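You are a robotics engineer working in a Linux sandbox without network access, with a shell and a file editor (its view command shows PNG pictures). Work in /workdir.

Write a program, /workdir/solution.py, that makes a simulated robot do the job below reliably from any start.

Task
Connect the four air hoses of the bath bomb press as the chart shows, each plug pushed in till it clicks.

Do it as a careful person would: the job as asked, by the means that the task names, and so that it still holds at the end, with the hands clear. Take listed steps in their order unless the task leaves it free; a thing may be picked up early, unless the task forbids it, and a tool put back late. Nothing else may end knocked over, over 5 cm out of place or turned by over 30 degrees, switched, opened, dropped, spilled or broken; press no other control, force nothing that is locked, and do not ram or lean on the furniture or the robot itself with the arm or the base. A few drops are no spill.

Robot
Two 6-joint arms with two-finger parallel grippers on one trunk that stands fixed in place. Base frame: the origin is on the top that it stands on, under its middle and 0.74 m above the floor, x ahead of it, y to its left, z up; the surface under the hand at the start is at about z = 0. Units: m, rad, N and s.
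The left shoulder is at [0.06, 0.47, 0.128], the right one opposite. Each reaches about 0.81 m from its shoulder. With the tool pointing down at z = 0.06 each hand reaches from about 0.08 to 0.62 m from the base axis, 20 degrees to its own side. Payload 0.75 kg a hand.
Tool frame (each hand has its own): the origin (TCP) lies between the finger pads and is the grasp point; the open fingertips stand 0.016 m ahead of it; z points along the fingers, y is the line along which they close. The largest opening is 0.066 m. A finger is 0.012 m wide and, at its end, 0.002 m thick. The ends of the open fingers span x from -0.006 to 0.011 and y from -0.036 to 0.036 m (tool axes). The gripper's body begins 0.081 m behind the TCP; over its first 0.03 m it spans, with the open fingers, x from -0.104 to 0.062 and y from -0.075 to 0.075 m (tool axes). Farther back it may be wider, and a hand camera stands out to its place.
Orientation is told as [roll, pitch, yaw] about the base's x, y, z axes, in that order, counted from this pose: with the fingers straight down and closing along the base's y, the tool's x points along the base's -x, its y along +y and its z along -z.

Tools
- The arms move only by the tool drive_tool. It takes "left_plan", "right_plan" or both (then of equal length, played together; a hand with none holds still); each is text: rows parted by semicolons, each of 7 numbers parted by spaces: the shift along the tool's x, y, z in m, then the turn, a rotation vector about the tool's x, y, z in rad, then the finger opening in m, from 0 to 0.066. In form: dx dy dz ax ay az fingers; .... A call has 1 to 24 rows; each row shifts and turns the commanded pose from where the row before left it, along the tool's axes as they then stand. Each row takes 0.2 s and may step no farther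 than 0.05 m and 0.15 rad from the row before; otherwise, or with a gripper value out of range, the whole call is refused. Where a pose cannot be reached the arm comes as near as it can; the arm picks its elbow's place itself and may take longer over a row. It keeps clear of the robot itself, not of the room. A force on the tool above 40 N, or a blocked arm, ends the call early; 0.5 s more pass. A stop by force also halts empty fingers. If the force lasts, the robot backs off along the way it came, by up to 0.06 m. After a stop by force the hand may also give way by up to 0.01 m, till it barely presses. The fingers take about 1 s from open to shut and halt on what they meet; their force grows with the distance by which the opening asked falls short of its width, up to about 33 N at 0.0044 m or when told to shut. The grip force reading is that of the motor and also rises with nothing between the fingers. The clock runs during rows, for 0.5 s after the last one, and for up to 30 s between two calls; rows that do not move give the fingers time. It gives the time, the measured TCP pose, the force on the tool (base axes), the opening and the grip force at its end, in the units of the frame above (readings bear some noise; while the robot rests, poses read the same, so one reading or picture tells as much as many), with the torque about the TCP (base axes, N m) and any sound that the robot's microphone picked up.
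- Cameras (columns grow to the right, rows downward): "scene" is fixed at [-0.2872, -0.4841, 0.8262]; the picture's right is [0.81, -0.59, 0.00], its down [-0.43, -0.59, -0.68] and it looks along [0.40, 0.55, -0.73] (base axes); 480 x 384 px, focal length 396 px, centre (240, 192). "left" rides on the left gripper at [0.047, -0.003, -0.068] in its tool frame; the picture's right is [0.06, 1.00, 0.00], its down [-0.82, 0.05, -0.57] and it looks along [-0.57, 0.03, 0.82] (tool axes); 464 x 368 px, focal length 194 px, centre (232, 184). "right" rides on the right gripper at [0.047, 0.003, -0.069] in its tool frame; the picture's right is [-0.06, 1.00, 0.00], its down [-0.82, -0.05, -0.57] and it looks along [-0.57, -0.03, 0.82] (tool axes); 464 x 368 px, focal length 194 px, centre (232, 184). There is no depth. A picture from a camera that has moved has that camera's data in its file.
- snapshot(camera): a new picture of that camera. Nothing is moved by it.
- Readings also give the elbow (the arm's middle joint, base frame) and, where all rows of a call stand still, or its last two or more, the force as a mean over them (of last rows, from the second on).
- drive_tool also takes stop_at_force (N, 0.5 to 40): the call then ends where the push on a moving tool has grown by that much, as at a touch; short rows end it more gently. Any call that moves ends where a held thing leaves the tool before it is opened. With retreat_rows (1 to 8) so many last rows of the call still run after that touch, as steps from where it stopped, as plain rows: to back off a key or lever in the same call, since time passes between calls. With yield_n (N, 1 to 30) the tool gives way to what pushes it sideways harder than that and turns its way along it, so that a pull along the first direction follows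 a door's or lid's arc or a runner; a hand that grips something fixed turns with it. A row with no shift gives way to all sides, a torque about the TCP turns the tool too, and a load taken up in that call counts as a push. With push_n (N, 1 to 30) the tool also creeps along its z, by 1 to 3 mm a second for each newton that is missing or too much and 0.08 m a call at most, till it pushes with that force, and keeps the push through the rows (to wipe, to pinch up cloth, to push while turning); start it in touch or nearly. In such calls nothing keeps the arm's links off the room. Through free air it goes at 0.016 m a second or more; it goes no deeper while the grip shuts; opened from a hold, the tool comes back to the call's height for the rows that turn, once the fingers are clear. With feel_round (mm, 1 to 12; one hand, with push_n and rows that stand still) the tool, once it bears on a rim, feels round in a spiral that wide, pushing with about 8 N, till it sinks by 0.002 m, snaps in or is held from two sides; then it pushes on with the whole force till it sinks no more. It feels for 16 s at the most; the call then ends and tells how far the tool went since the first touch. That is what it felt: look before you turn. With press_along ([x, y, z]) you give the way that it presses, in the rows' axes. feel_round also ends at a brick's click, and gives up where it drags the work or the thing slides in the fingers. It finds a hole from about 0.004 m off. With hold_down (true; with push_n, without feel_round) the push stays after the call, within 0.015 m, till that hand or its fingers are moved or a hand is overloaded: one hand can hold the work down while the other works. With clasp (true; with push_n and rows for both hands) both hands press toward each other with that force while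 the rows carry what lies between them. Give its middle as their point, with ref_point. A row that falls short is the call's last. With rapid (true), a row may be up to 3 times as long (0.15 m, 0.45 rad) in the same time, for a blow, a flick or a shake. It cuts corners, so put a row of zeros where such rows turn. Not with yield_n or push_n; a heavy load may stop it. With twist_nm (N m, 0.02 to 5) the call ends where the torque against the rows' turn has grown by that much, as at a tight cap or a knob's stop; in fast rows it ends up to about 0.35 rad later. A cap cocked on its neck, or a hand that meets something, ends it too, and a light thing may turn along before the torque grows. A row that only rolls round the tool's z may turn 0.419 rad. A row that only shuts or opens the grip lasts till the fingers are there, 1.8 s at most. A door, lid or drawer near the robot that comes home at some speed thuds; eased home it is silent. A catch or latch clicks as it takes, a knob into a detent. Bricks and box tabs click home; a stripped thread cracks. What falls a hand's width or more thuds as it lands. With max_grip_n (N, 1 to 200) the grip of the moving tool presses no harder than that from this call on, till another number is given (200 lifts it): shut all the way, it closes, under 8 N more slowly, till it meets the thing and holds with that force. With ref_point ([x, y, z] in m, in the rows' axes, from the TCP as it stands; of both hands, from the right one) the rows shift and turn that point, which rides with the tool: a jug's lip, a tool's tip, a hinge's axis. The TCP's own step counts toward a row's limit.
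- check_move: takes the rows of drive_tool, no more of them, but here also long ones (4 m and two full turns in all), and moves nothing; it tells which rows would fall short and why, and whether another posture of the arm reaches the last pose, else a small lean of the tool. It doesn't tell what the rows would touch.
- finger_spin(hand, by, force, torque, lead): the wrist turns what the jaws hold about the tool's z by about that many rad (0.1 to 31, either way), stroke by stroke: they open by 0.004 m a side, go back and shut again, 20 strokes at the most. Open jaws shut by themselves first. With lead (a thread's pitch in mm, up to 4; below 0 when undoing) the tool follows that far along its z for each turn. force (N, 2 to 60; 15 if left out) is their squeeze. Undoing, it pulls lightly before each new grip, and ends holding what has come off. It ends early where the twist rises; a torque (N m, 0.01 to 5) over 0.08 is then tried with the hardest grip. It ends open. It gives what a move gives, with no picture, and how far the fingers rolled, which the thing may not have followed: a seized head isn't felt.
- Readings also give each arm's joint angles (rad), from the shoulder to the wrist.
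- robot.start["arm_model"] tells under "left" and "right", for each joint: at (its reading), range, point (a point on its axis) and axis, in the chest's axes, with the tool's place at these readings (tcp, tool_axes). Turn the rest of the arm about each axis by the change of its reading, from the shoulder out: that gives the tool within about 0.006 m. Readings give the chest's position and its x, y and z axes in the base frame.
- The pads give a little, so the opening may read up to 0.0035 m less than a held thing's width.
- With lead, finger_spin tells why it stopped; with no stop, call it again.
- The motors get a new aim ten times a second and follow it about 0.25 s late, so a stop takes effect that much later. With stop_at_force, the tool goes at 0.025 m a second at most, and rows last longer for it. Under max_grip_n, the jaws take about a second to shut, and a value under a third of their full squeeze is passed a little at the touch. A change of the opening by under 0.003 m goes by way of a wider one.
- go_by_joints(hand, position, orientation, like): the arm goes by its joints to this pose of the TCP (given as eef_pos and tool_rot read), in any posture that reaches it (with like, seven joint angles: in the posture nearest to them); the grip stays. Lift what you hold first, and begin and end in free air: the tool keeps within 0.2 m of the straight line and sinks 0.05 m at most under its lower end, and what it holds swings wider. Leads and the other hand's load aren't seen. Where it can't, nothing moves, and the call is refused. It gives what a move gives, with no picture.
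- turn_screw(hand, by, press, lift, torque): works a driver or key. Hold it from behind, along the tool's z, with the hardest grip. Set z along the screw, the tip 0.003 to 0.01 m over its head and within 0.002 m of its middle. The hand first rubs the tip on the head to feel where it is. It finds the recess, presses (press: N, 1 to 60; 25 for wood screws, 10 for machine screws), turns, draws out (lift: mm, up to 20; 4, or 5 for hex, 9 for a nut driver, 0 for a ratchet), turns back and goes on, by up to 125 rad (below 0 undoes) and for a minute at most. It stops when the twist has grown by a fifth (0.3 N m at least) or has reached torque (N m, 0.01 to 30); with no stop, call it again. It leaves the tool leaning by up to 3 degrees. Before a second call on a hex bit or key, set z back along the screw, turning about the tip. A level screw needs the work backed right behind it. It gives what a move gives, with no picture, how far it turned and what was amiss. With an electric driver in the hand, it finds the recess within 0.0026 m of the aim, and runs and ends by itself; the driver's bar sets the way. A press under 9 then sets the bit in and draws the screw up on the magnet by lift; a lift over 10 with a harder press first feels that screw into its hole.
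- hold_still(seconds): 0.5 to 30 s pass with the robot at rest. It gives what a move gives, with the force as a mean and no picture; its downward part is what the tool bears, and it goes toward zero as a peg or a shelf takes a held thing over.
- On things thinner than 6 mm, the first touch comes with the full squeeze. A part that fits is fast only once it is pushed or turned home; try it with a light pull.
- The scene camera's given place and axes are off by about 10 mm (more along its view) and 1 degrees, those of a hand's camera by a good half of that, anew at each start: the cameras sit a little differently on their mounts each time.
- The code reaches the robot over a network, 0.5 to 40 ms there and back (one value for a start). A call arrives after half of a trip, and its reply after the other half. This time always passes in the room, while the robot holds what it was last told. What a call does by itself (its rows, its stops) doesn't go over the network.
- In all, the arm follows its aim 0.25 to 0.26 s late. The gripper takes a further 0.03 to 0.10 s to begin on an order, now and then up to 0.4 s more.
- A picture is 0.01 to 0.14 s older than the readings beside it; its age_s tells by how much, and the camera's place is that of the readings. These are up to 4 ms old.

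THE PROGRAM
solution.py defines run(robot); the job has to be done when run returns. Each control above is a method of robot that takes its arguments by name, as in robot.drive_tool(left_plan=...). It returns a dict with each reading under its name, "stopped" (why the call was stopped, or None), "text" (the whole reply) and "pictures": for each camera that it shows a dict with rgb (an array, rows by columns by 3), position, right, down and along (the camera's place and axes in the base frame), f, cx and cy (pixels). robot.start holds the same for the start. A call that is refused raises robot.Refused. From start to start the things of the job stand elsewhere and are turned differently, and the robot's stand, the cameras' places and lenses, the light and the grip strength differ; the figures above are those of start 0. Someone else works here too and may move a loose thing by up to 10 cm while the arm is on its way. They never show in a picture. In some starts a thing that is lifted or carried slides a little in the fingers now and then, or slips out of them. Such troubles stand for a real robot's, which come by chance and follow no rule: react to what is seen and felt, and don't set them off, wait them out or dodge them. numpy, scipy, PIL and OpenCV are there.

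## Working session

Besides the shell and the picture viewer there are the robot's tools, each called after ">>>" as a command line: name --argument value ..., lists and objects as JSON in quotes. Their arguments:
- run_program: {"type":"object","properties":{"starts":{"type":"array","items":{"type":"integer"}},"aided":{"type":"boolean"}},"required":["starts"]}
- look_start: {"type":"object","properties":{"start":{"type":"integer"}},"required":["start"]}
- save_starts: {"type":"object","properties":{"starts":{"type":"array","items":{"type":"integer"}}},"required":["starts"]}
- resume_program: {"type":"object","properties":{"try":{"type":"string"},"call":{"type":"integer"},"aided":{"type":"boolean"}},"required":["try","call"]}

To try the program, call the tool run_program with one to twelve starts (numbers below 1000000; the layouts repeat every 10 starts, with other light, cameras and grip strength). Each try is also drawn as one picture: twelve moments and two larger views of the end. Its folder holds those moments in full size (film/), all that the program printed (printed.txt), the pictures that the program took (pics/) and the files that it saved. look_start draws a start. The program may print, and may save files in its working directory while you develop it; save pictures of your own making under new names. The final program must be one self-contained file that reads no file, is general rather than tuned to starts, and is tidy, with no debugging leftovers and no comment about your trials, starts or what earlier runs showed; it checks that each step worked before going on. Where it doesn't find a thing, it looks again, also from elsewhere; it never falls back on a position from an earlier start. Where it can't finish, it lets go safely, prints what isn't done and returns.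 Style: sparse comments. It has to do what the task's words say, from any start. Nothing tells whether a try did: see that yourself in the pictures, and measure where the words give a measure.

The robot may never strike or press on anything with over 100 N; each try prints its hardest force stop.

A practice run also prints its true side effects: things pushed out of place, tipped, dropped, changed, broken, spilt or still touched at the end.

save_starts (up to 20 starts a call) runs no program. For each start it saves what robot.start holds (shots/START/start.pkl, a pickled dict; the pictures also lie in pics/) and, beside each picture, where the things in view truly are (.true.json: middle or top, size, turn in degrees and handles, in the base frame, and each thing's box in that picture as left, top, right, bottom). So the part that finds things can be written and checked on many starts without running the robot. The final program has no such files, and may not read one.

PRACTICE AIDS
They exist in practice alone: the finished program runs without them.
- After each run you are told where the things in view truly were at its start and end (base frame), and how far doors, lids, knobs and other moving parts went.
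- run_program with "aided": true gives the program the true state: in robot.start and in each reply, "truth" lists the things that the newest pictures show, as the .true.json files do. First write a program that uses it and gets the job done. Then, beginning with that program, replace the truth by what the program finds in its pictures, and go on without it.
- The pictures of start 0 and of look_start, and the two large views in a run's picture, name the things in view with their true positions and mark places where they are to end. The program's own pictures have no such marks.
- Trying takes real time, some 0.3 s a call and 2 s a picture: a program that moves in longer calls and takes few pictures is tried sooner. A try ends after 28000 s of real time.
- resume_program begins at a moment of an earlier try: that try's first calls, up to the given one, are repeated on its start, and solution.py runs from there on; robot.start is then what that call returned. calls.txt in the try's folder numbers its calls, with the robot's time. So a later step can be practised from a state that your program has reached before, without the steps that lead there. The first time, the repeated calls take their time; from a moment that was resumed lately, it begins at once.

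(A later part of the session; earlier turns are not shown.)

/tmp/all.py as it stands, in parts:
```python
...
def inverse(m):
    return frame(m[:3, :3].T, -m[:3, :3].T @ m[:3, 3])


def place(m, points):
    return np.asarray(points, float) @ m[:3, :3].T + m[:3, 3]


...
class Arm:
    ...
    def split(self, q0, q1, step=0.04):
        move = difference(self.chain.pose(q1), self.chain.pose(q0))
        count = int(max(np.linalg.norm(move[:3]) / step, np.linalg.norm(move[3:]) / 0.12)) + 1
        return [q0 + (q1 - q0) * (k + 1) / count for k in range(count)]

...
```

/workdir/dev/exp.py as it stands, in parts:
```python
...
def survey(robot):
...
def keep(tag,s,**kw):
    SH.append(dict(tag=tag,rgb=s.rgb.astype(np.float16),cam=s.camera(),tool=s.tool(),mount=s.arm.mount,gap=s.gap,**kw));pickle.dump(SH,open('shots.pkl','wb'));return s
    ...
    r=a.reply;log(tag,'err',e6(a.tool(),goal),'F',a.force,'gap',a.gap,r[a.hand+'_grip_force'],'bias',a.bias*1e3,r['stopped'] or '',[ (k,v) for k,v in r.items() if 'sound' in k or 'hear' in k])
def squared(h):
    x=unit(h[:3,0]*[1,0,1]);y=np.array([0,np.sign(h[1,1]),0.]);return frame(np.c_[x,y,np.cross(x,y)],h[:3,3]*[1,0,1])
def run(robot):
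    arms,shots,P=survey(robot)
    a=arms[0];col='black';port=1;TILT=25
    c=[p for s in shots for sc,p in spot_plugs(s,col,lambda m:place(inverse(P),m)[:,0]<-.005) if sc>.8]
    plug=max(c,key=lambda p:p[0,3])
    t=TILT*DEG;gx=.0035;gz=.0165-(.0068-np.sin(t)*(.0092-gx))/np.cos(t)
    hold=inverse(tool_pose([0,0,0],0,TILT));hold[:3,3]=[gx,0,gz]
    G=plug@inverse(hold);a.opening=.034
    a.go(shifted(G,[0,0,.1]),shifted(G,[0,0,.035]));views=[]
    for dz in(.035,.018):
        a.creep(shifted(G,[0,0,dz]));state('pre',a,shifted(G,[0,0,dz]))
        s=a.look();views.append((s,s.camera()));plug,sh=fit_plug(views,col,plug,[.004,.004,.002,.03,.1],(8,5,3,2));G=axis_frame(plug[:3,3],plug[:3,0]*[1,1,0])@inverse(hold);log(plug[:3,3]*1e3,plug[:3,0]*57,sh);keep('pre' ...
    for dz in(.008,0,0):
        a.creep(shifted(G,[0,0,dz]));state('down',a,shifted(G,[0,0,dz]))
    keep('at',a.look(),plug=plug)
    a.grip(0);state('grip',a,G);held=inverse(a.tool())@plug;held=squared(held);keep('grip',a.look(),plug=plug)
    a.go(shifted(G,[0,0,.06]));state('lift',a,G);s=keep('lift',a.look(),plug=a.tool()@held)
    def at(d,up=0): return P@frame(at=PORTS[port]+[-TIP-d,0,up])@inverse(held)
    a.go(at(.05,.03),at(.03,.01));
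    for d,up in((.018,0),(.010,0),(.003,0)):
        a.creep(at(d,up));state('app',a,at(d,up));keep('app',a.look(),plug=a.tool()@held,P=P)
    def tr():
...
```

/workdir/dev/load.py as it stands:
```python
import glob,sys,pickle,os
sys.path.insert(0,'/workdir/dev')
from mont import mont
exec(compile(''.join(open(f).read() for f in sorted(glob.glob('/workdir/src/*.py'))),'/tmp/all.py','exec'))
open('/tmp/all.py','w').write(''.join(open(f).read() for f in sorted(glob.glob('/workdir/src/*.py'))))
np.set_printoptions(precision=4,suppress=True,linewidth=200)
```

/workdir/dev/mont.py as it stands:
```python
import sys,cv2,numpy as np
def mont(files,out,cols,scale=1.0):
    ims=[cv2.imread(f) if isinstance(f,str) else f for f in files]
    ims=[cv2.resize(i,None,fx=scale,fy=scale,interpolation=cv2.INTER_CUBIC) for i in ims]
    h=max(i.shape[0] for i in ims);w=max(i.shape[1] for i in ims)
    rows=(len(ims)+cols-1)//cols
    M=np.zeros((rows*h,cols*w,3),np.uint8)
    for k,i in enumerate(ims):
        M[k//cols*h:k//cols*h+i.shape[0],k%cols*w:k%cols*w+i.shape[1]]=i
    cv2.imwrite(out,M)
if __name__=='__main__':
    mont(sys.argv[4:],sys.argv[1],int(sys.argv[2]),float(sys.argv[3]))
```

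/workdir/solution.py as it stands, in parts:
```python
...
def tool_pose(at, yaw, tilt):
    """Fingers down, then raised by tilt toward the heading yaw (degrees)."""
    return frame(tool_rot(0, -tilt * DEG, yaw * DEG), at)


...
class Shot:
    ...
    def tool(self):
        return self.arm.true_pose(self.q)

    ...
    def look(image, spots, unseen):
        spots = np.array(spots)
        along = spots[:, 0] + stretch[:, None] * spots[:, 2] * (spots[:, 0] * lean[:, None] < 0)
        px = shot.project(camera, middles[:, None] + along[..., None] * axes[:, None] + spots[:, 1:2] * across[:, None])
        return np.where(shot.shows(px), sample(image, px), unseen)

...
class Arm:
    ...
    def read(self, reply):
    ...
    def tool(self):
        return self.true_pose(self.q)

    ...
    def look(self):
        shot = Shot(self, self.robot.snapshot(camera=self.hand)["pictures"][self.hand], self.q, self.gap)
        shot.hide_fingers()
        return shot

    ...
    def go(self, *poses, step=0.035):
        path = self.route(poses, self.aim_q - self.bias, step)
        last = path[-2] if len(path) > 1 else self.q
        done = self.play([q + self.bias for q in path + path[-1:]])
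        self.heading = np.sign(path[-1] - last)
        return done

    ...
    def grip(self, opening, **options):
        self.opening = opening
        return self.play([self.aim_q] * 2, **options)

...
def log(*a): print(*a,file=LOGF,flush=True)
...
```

```bash
cd /workdir; ls shots/0 shots/0/pics; python3 - <<'E'
import json,glob,numpy as np
out=[]
for s in range(10):
    T={}
    for f in glob.glob(f'shots/{s}/pics/*.true.json')+glob.glob(f'shots/{s+10}/pics/*.true.json'):
        j=json.load(open(f));j=j if isinstance(j,list) else j.get('things',j)
        for t in j:
            if 'plug' in t['name'] or 'press' in t['name']: T[(t['name'],tuple(np.round(t['centre'][:2],2)))]=t
    L=[(t['name'].split()[0],*t['centre'][:2],(t['yaw']+90+180)%360-180) for t in T.values()]
    print(s,sorted(L));out.append(sorted(L))
json.dump(out,open('dev/layouts.json','w'))
E
```

```text
shots/0:
pics
start.pkl

shots/0/pics:
000_left.json
000_left.png
000_left.true.json
000_right.json
000_right.png
000_right.true.json
000_scene.json
000_scene.png
000_scene.true.json
0 [('bath', 0.355, 0.013, 1.0), ('bath', 0.36, 0.017, 2.0), ('black', 0.078, 0.042, 91.0), ('black', 0.119, 0.042, 90.0), ('blue', 0.049, -0.272, -172.0), ('blue', 0.055, -0.313, -168.0), ('red', 0.11, 0.134, 88.0), ('red', 0.15, 0.132, 88.0), ('yellow', 0.157, 0.005, 82.0), ('yellow', 0.196, -0.002, 82.0)]
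1 [('bath', 0.398, 0.017, 0.0), ('black', 0.183, 0.12, 100.0), ('black', 0.225, 0.125, 99.0), ('blue', 0.066, -0.299, -179.0), ('blue', 0.066, -0.26, 178.0), ('red', 0.062, -0.056, 101.0), ('red', 0.102, -0.049, 101.0), ('yellow', 0.151, 0.042, 91.0), ('yellow', 0.171, 0.035, 103.0)]
2 [('bath', 0.38, 0.011, 2.0), ('black', 0.145, 0.042, 116.0), ('black', 0.181, 0.06, 116.0), ('blue', 0.089, -0.312, -173.0), ('blue', 0.094, -0.354, -171.0), ('red', 0.071, -0.046, 71.0), ('red', 0.108, -0.06, 71.0), ('yellow', 0.199, -0.016, 82.0), ('yellow', 0.241, -0.023, 82.0)]
3 [('bath', 0.379, 0.07, 4.0), ('black', 0.162, 0.221, 101.0), ('black', 0.202, 0.226, 102.0), ('blue', 0.082, -0.266, 154.0), ('blue', 0.102, -0.228, 153.0), ('red', 0.072, 0.148, 122.0), ('red', 0.106, 0.169, 122.0), ('yellow', 0.177, 0.033, 110.0), ('yellow', 0.219, 0.034, 91.0)]
4 [('bath', 0.407, -0.022, -4.0), ('black', 0.176, 0.103, 77.0), ('black', 0.215, 0.093, 76.0), ('blue', 0.079, -0.356, -180.0), ('blue', 0.081, -0.307, 175.0), ('red', 0.064, -0.056, 91.0), ('red', 0.104, -0.055, 91.0), ('yellow', 0.201, -0.015, 91.0), ('yellow', 0.238, -0.019, 83.0)]
5 [('bath', 0.387, -0.033, 1.0), ('black', 0.151, 0.114, 61.0), ('black', 0.186, 0.094, 61.0), ('blue', 0.088, -0.318, -155.0), ('blue', 0.094, -0.349, -162.0), ('red', 0.059, -0.079, 91.0), ('red', 0.102, -0.082, 83.0), ('yellow', 0.207, -0.122, 99.0), ('yellow', 0.247, -0.116, 99.0)]
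6 [('bath', 0.411, 0.084, -3.0), ('black', 0.155, 0.169, 75.0), ('black', 0.193, 0.159, 75.0), ('blue', 0.091, -0.296, 170.0), ('blue', 0.1, -0.254, 168.0), ('red', 0.063, 0.142, 112.0), ('red', 0.101, 0.156, 111.0), ('yellow', 0.204, 0.076, 68.0), ('yellow', 0.241, 0.061, 68.0)]
7 [('bath', 0.412, 0.104, 3.0), ('black', 0.129, 0.185, 87.0), ('black', 0.169, 0.183, 87.0), ('blue', 0.062, -0.273, 171.0), ('blue', 0.071, -0.231, 169.0), ('red', 0.071, 0.089, 88.0), ('red', 0.11, 0.087, 88.0), ('yellow', 0.2, 0.021, 121.0), ('yellow', 0.235, 0.041, 120.0)]
8 [('bath', 0.38, 0.045, -2.0), ('black', 0.105, 0.158, 95.0), ('black', 0.144, 0.161, 95.0), ('blue', 0.055, -0.257, 163.0), ('blue', 0.057, -0.241, 168.0), ('red', 0.099, 0.057, 91.0), ('yellow', 0.197, 0.205, 64.0), ('yellow', 0.233, 0.188, 64.0)]
9 [('bath', 0.371, 0.067, -2.0), ('black', 0.163, 0.157, 105.0), ('black', 0.201, 0.167, 105.0), ('blue', 0.102, -0.284, 171.0), ('blue', 0.11, -0.242, 169.0), ('red', 0.064, 0.074, 85.0), ('red', 0.104, 0.071, 85.0), ('yellow', 0.187, 0.021, 95.0), ('yellow', 0.227, 0.024, 94.0)]
```

```bash
cd /workdir; python3 - <<'E'
s=open('dev/exp.py').read()
s=s[:s.index("def squared(h)")]
open('dev/common.py','w').write(s)
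open('dev/exp.py','w').write('''
def run(robot):
    arms,shots,P=survey(robot);L,R=arms
    for s in shots: keep('survey',s,P=P)
    L.go(tool_pose([.2,.2,.2],-45,20),tool_pose([.17,.1,.17],-90,45))
    R.opening=.034
    for yaw,op in((0,.034),(90,.034),(90,.014),(90,.066)):
        R.opening=op;R.go(tool_pose([.15,-.15,.1],yaw,0));R.grip(op);keep('grip',L.look(),other=R.tool(),P=P)
    R.go(tool_pose([.18,-.33,.25],0,0))
    L.go(tool_pose([.22,.1,.17],-70,45));keep('side',L.look(),P=P)
    L.go(tool_pose([.22,.2,.2],-45,20),tool_pose([.18,.33,.25],0,0))
    for x,y,z,yaw in((.27,-.3,.2,90),(.32,-.3,.2,90),(.2,-.1,.25,0),(.2,0,.25,0)):
        R.go(tool_pose([x,y,z],yaw,45));keep('side',R.look(),P=P)
''')
E
cat src/*.py dev/common.py dev/exp.py > solution.py
```

```text
(no output)
```

>>> run_program --starts '[6]'

```text
start 6: the program ran to its end; ended at 71 s after 53 calls; force stops 0; side effects: none; picture: runs/012_start6/film.png
truly, at the start (base frame, m): black air hose middle [0.139, 0.051, 0.005]; black hose plug middle [0.155, 0.169, 0.007], turned -15.0 degrees; black hose plug middle [0.193, 0.159, 0.007], turned -15.0 degrees; yellow air hose middle [0.175, -0.038, 0.006]; yellow hose plug middle [0.204, 0.076, 0.007], turned -22.0 degrees; yellow hose plug middle [0.241, 0.061, 0.007], turned -22.0 degrees; red air hose middle [0.134, 0.01, 0.004]; red hose plug middle [0.063, 0.142, 0.007], turned 22.0 degrees; red hose plug middle [0.101, 0.156, 0.007], turned 21.0 degrees; blue air hose middle [0.197, -0.298, 0.003]; blue hose plug middle [0.091, -0.296, 0.007], turned 80.0 degrees; blue hose plug middle [0.1, -0.254, 0.007], turned 78.0 degrees; kitchen roll middle [0.434, 0.49, 0.115], turned 110.0 degrees; bath bomb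 press middle [0.411, 0.084, 0.144], turned -93.0 degrees
truly, at the end (base frame, m): black air hose middle [0.139, 0.051, 0.005]; black hose plug middle [0.155, 0.169, 0.007], turned -15.0 degrees; black hose plug middle [0.193, 0.159, 0.007], turned -15.0 degrees; yellow air hose middle [0.175, -0.038, 0.006]; yellow hose plug middle [0.204, 0.076, 0.007], turned -22.0 degrees; yellow hose plug middle [0.241, 0.061, 0.007], turned -22.0 degrees; red air hose middle [0.134, 0.01, 0.004]; red hose plug middle [0.063, 0.142, 0.007], turned 22.0 degrees; red hose plug middle [0.101, 0.156, 0.007], turned 21.0 degrees; blue air hose middle [0.197, -0.298, 0.003]; blue hose plug middle [0.091, -0.296, 0.007], turned 80.0 degrees; blue hose plug middle [0.1, -0.254, 0.007], turned 78.0 degrees; bath bomb press middle [0.411, 0.084, 0.144], turned -93.0 degrees; kitchen roll middle [0.434, 0.49, 0.115], turned 110.0 degrees
```

```bash
cd /workdir; cat > dev/t.py <<'E'
exec(open('/workdir/dev/load.py').read())
D=pickle.load(open('/workdir/runs/012_start6/shots.pkl','rb'));Z=3;ims=[]
for k,d in enumerate(D[12:16]):
    im=(np.clip(d['rgb'].astype(np.float32)*.9,0,1)**.5*255).astype(np.uint8)[...,::-1];im=cv2.resize(im,None,fx=Z,fy=Z,interpolation=cv2.INTER_CUBIC)
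    def pr(P): q=place(inverse(d['cam'])@d['other'],P);return ((q[:,:2]/np.maximum(q[:,2:],.005)*194.4+[232,184])*Z-.5).round().astype(int)
    for u in np.arange(-.12,.121,.02):
        for z in np.arange(-.2,.021,.02):
            p=pr([[u,0,z] if k==0 else [0,u,z]])[0];cv2.circle(im,tuple(p),2,(0,0,255) if abs(u)<1e-6 or abs(z)<1e-6 or abs(z+.1)<1e-6 else (0,255,0),-1)
    ims.append(im[::-1,::-1][:800,300:1100].copy())
mont(ims,'/workdir/dev/a.png',2)
E
python3 dev/t.py
```

```text
(no output)
```

View /workdir/dev/a.png

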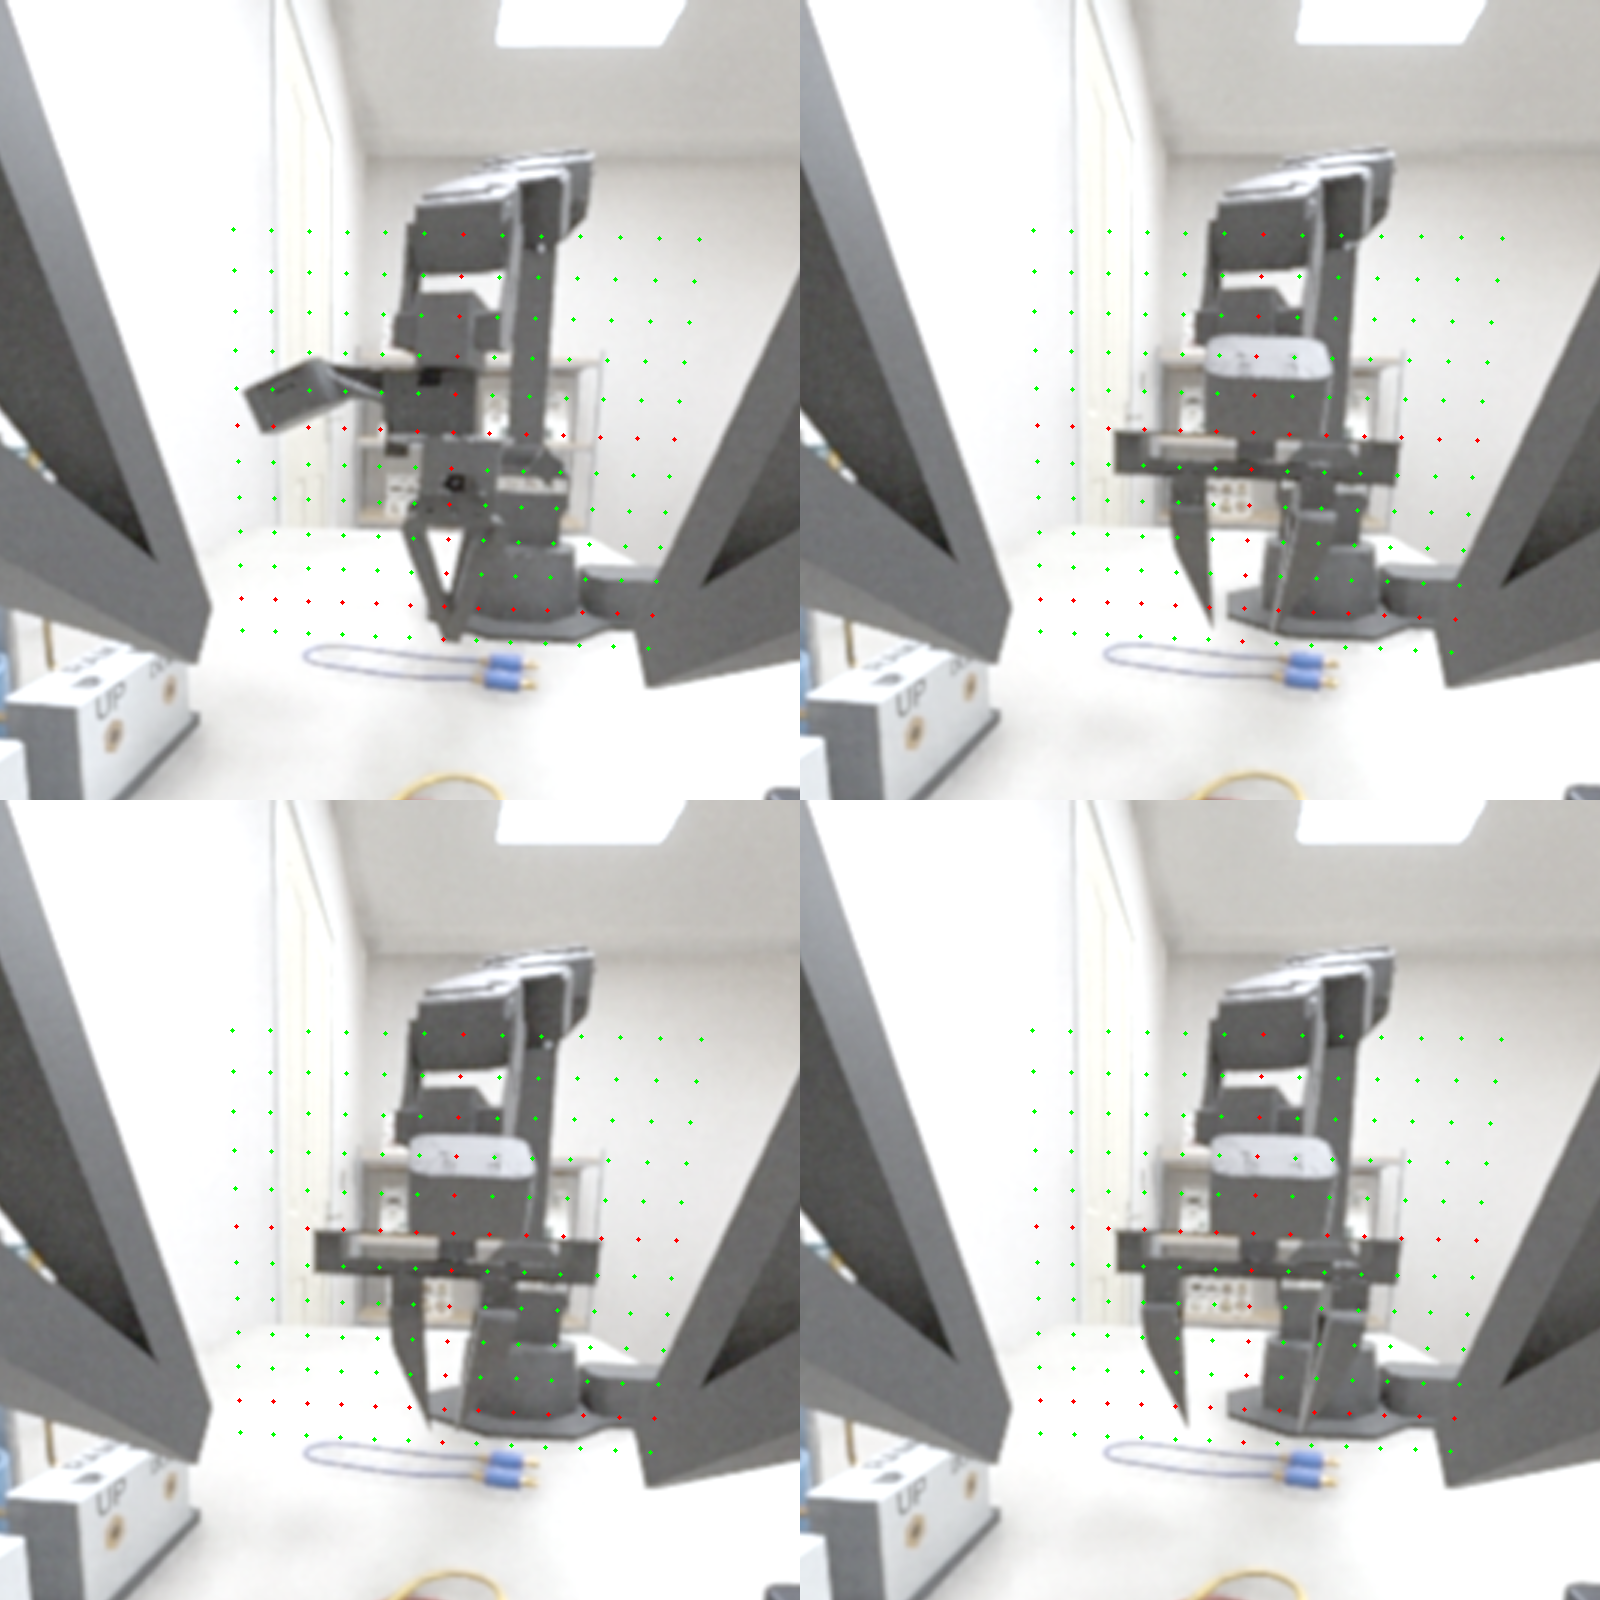

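```bash
cd /workdir; cat > dev/t.py <<'E'
exec(open('/workdir/dev/load.py').read())
D=pickle.load(open('/workdir/runs/012_start6/shots.pkl','rb'));Z=2;ims=[]
for k,d in enumerate([D[16]]+D[17:]+[D[1]]):
    im=(np.clip(d['rgb'].astype(np.float32)*.75,0,1)**.7*255).astype(np.uint8)[...,::-1];im=cv2.resize(im,None,fx=Z,fy=Z,interpolation=cv2.INTER_CUBIC)
    def pr(P): q=place(inverse(d['cam'])@d['P'],P);return ((q[:,:2]/np.maximum(q[:,2:],.005)*194.4+[232,184])*Z-.5).round().astype(int)
    print(place(inverse(d['P']),d['cam'][:3,3]))
    for u in np.arange(0,.161,.02) if k<3 else np.arange(-.26,.261,.02):
        for z in np.arange(0,.301,.02):
            p=pr([[u,-.22,z] if k<3 else [.04,u,z]])[0];cv2.circle(im,tuple(p),1,(0,0,255) if abs(round(u*10)-u*10)<1e-6 or abs(round(z*10)-z*10)<1e-6 else (0,255,0),-1)
    ims.append(im[::-1,::-1].copy())
mont(ims,'/workdir/dev/a.png',2)
E
python3 dev/t.py
```

```text
[-0.137   0.0811  0.1823]
[-0.0312 -0.479   0.215 ]
[ 0.017  -0.4771  0.2131]
[-0.2017 -0.1949  0.2595]
[-0.2084 -0.0925  0.2579]
[-0.2165  0.053   0.1431]
```

View /workdir/dev/a.png

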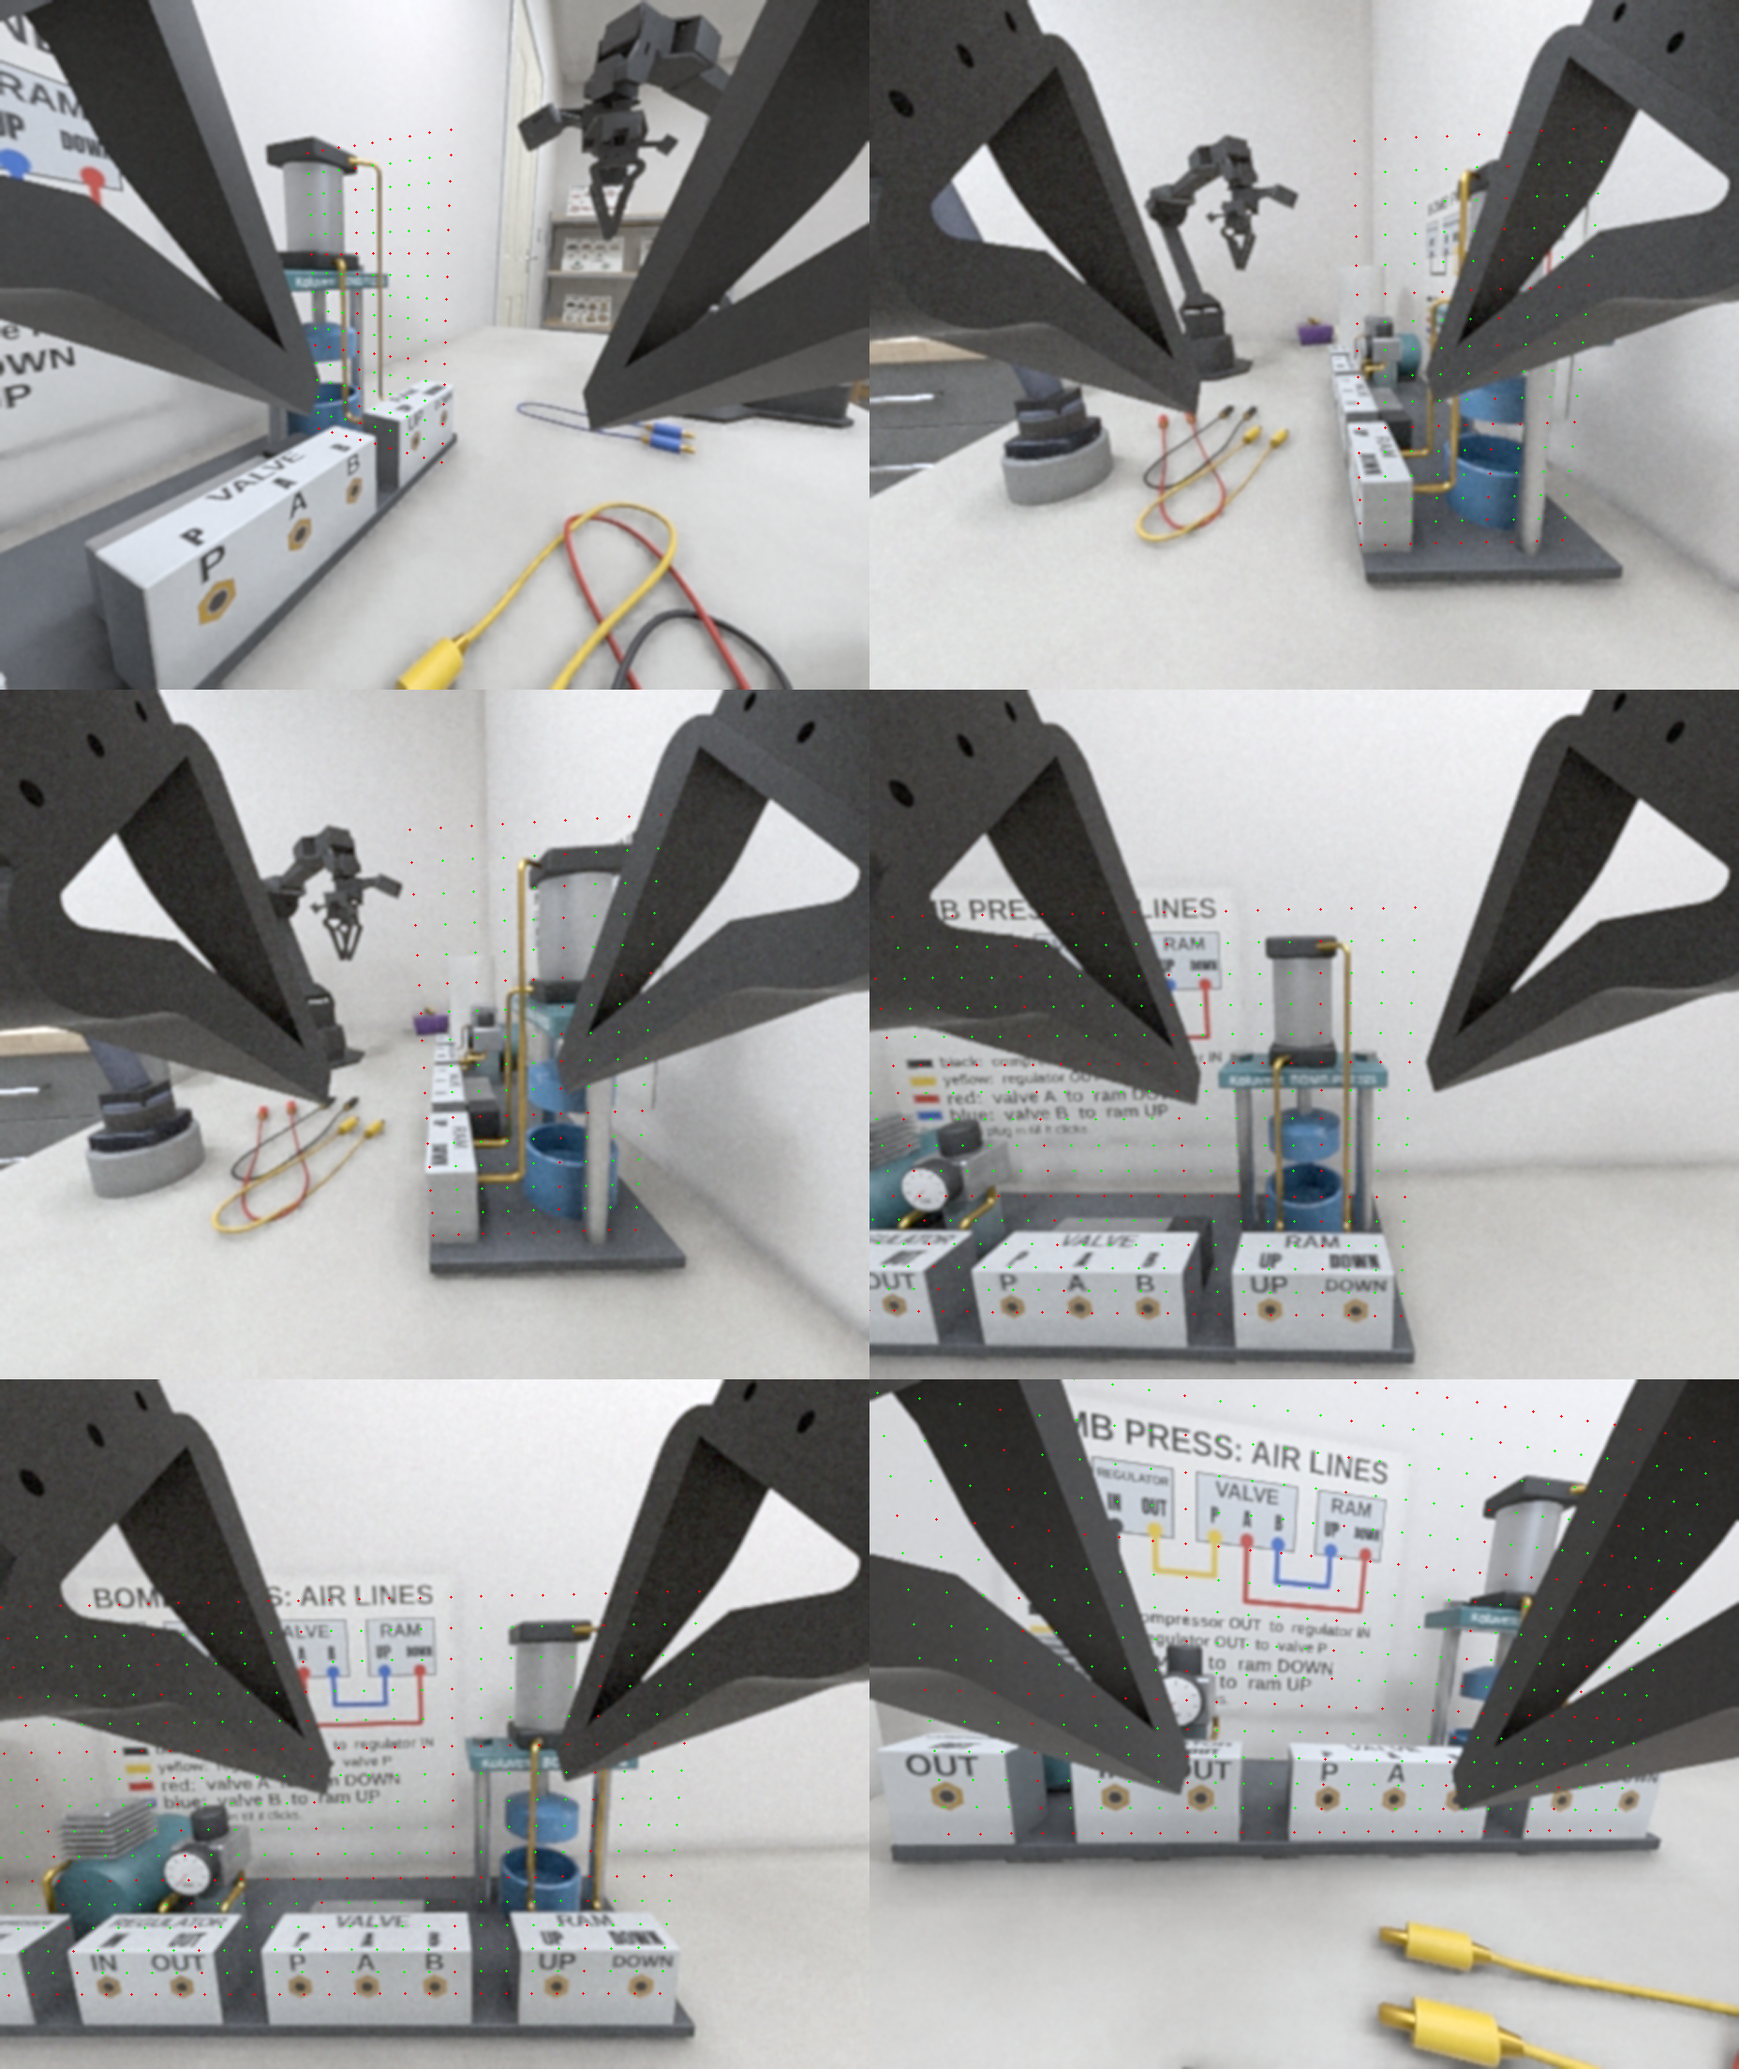

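```bash
cd /workdir; head -8 runs/011_start6/log.txt | cut -c1-150; python3 - <<'E'
import pickle
L=pickle.load(open('/workdir/runs/007_start10/log.pkl','rb'))
print(L[-1][0],L[-1][1])
E
grep -rn "fall short" runs/*/printed.txt runs/*/log.txt 2>/dev/null | cut -c1-600 | head -8; grep -n "check_move" runs/*/solution.py | cut -c1-260 | head -4
```

```text
pre err [ 2.6  1.2 -1.4  0.5 -0.2 -0. ] F [-0.9  1.9  1.8] gap 0.034 0.1 bias [ 4.  -6.2  0.   6.5 -3.3  1.2]  []
[195.1 155.2   6.6] [15.8 54.7  0.9] 0.9583333333333334
pre err [ 0.4 -0.7  0.5 -0.3 -0.2 -0.2] F [-2.5  7.5  0.6] gap 0.034 0.2 bias [ 4.9 -4.   1.8  9.   0.7  1.4]  []
[195.  155.1   6.8] [15.8 54.8  0.9] 0.9574468085106383
down err [-0.3  0.2  0.1  0.2 -0.   0.5] F [ 0.  -0.6  2.6] gap 0.034 0.1 bias [ 4.9 -5.9  2.4  6.7 -4.5 -5.4]  []
down err [ 1.   0.2  1.2  0.1 -0.2 -0.1] F [-1.2 -1.   6.7] gap 0.034 0.1 bias [ 4.9 -4.5  4.2 11.7 -8.9 -2.8]  []
down err [ 0.9  0.2  1.2  0.1 -0.2 -0.1] F [ 0.9 -5.7  9.3] gap 0.034 0.0 bias [  4.9  -3.1   5.9  14.9 -13.2  -2.8]  []
grip err [ 2.3  0.2  1.3 -0.3 -0.3  0. ] F [ 1.7 -4.1 10.1] gap 0.0136 32.9 bias [  4.9  -3.1   5.9  14.9 -13.2  -2.8]  []
start 
runs/007_start10/printed.txt:1:{'stopped': None, 'text': "left hand would fall short: row 1, 2, 3 (row 1: the arm would meet the robot's body; short by 0.092 m and 0.0 rad; no clear posture reaches the last pose from here)", 'left hand would fall short': "row 1, 2, 3 (row 1: the arm would meet the robot's body; short by 0.092 m and 0.0 rad; no clear posture reaches the last pose from here)", 'truth': [{'name': 'black air hose', 'centre': [0.102, -0.077, 0.005], 'corners': [[0.079, 0.019, 0.007], [0.087, -0.156, 0.005], [0.122, -0.155, 0.008], [0.119, 0.019, 0.007]], 'top_z': 0.009}, {'name': '
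runs/007_start15/printed.txt:1:{'stopped': None, 'text': "left hand would fall short: row 1, 2, 3 (row 1: the arm would meet the robot's body; short by 0.088 m and 0.0 rad; no clear posture reaches the last pose from here)", 'left hand would fall short': "row 1, 2, 3 (row 1: the arm would meet the robot's body; short by 0.088 m and 0.0 rad; no clear posture reaches the last pose from here)", 'truth': [{'name': 'black air hose', 'centre': [0.11, 0.0, 0.003], 'corners': [[0.057, -0.066, 0.002], [0.081, -0.079, 0.003], [0.175, 0.074, 0.007], [0.14, 0.094, 0.007]], 'top_z': 0.007}, {'name': 'black
runs/007_start7/printed.txt:1:{'stopped': None, 'text': "left hand would fall short: row 1, 2, 3 (row 1: the arm would meet the robot's body; short by 0.093 m and 0.0 rad; no clear posture reaches the last pose from here)", 'left hand would fall short': "row 1, 2, 3 (row 1: the arm would meet the robot's body; short by 0.093 m and 0.0 rad; no clear posture reaches the last pose from here)", 'truth': [{'name': 'black air hose', 'centre': [0.141, 0.065, 0.003], 'corners': [[0.118, -0.012, 0.002], [0.149, -0.017, 0.002], [0.168, 0.16, 0.007], [0.128, 0.162, 0.007]], 'top_z': 0.007}, {'name': 'bla
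runs/007_start10/solution.py:50:    r=robot.check_move(left_plan='0.15 -0.3 0.2 0 0 0 0.02; 0.03 -0.05 0 0 0 0 0.02; 0 -0.6 0 0 0 0 0.02'); print(r)
runs/007_start15/solution.py:50:    r=robot.check_move(left_plan='0.15 -0.3 0.2 0 0 0 0.02; 0.03 -0.05 0 0 0 0 0.02; 0 -0.6 0 0 0 0 0.02'); print(r)
runs/007_start7/solution.py:50:    r=robot.check_move(left_plan='0.15 -0.3 0.2 0 0 0 0.02; 0.03 -0.05 0 0 0 0 0.02; 0 -0.6 0 0 0 0 0.02'); print(r)
```

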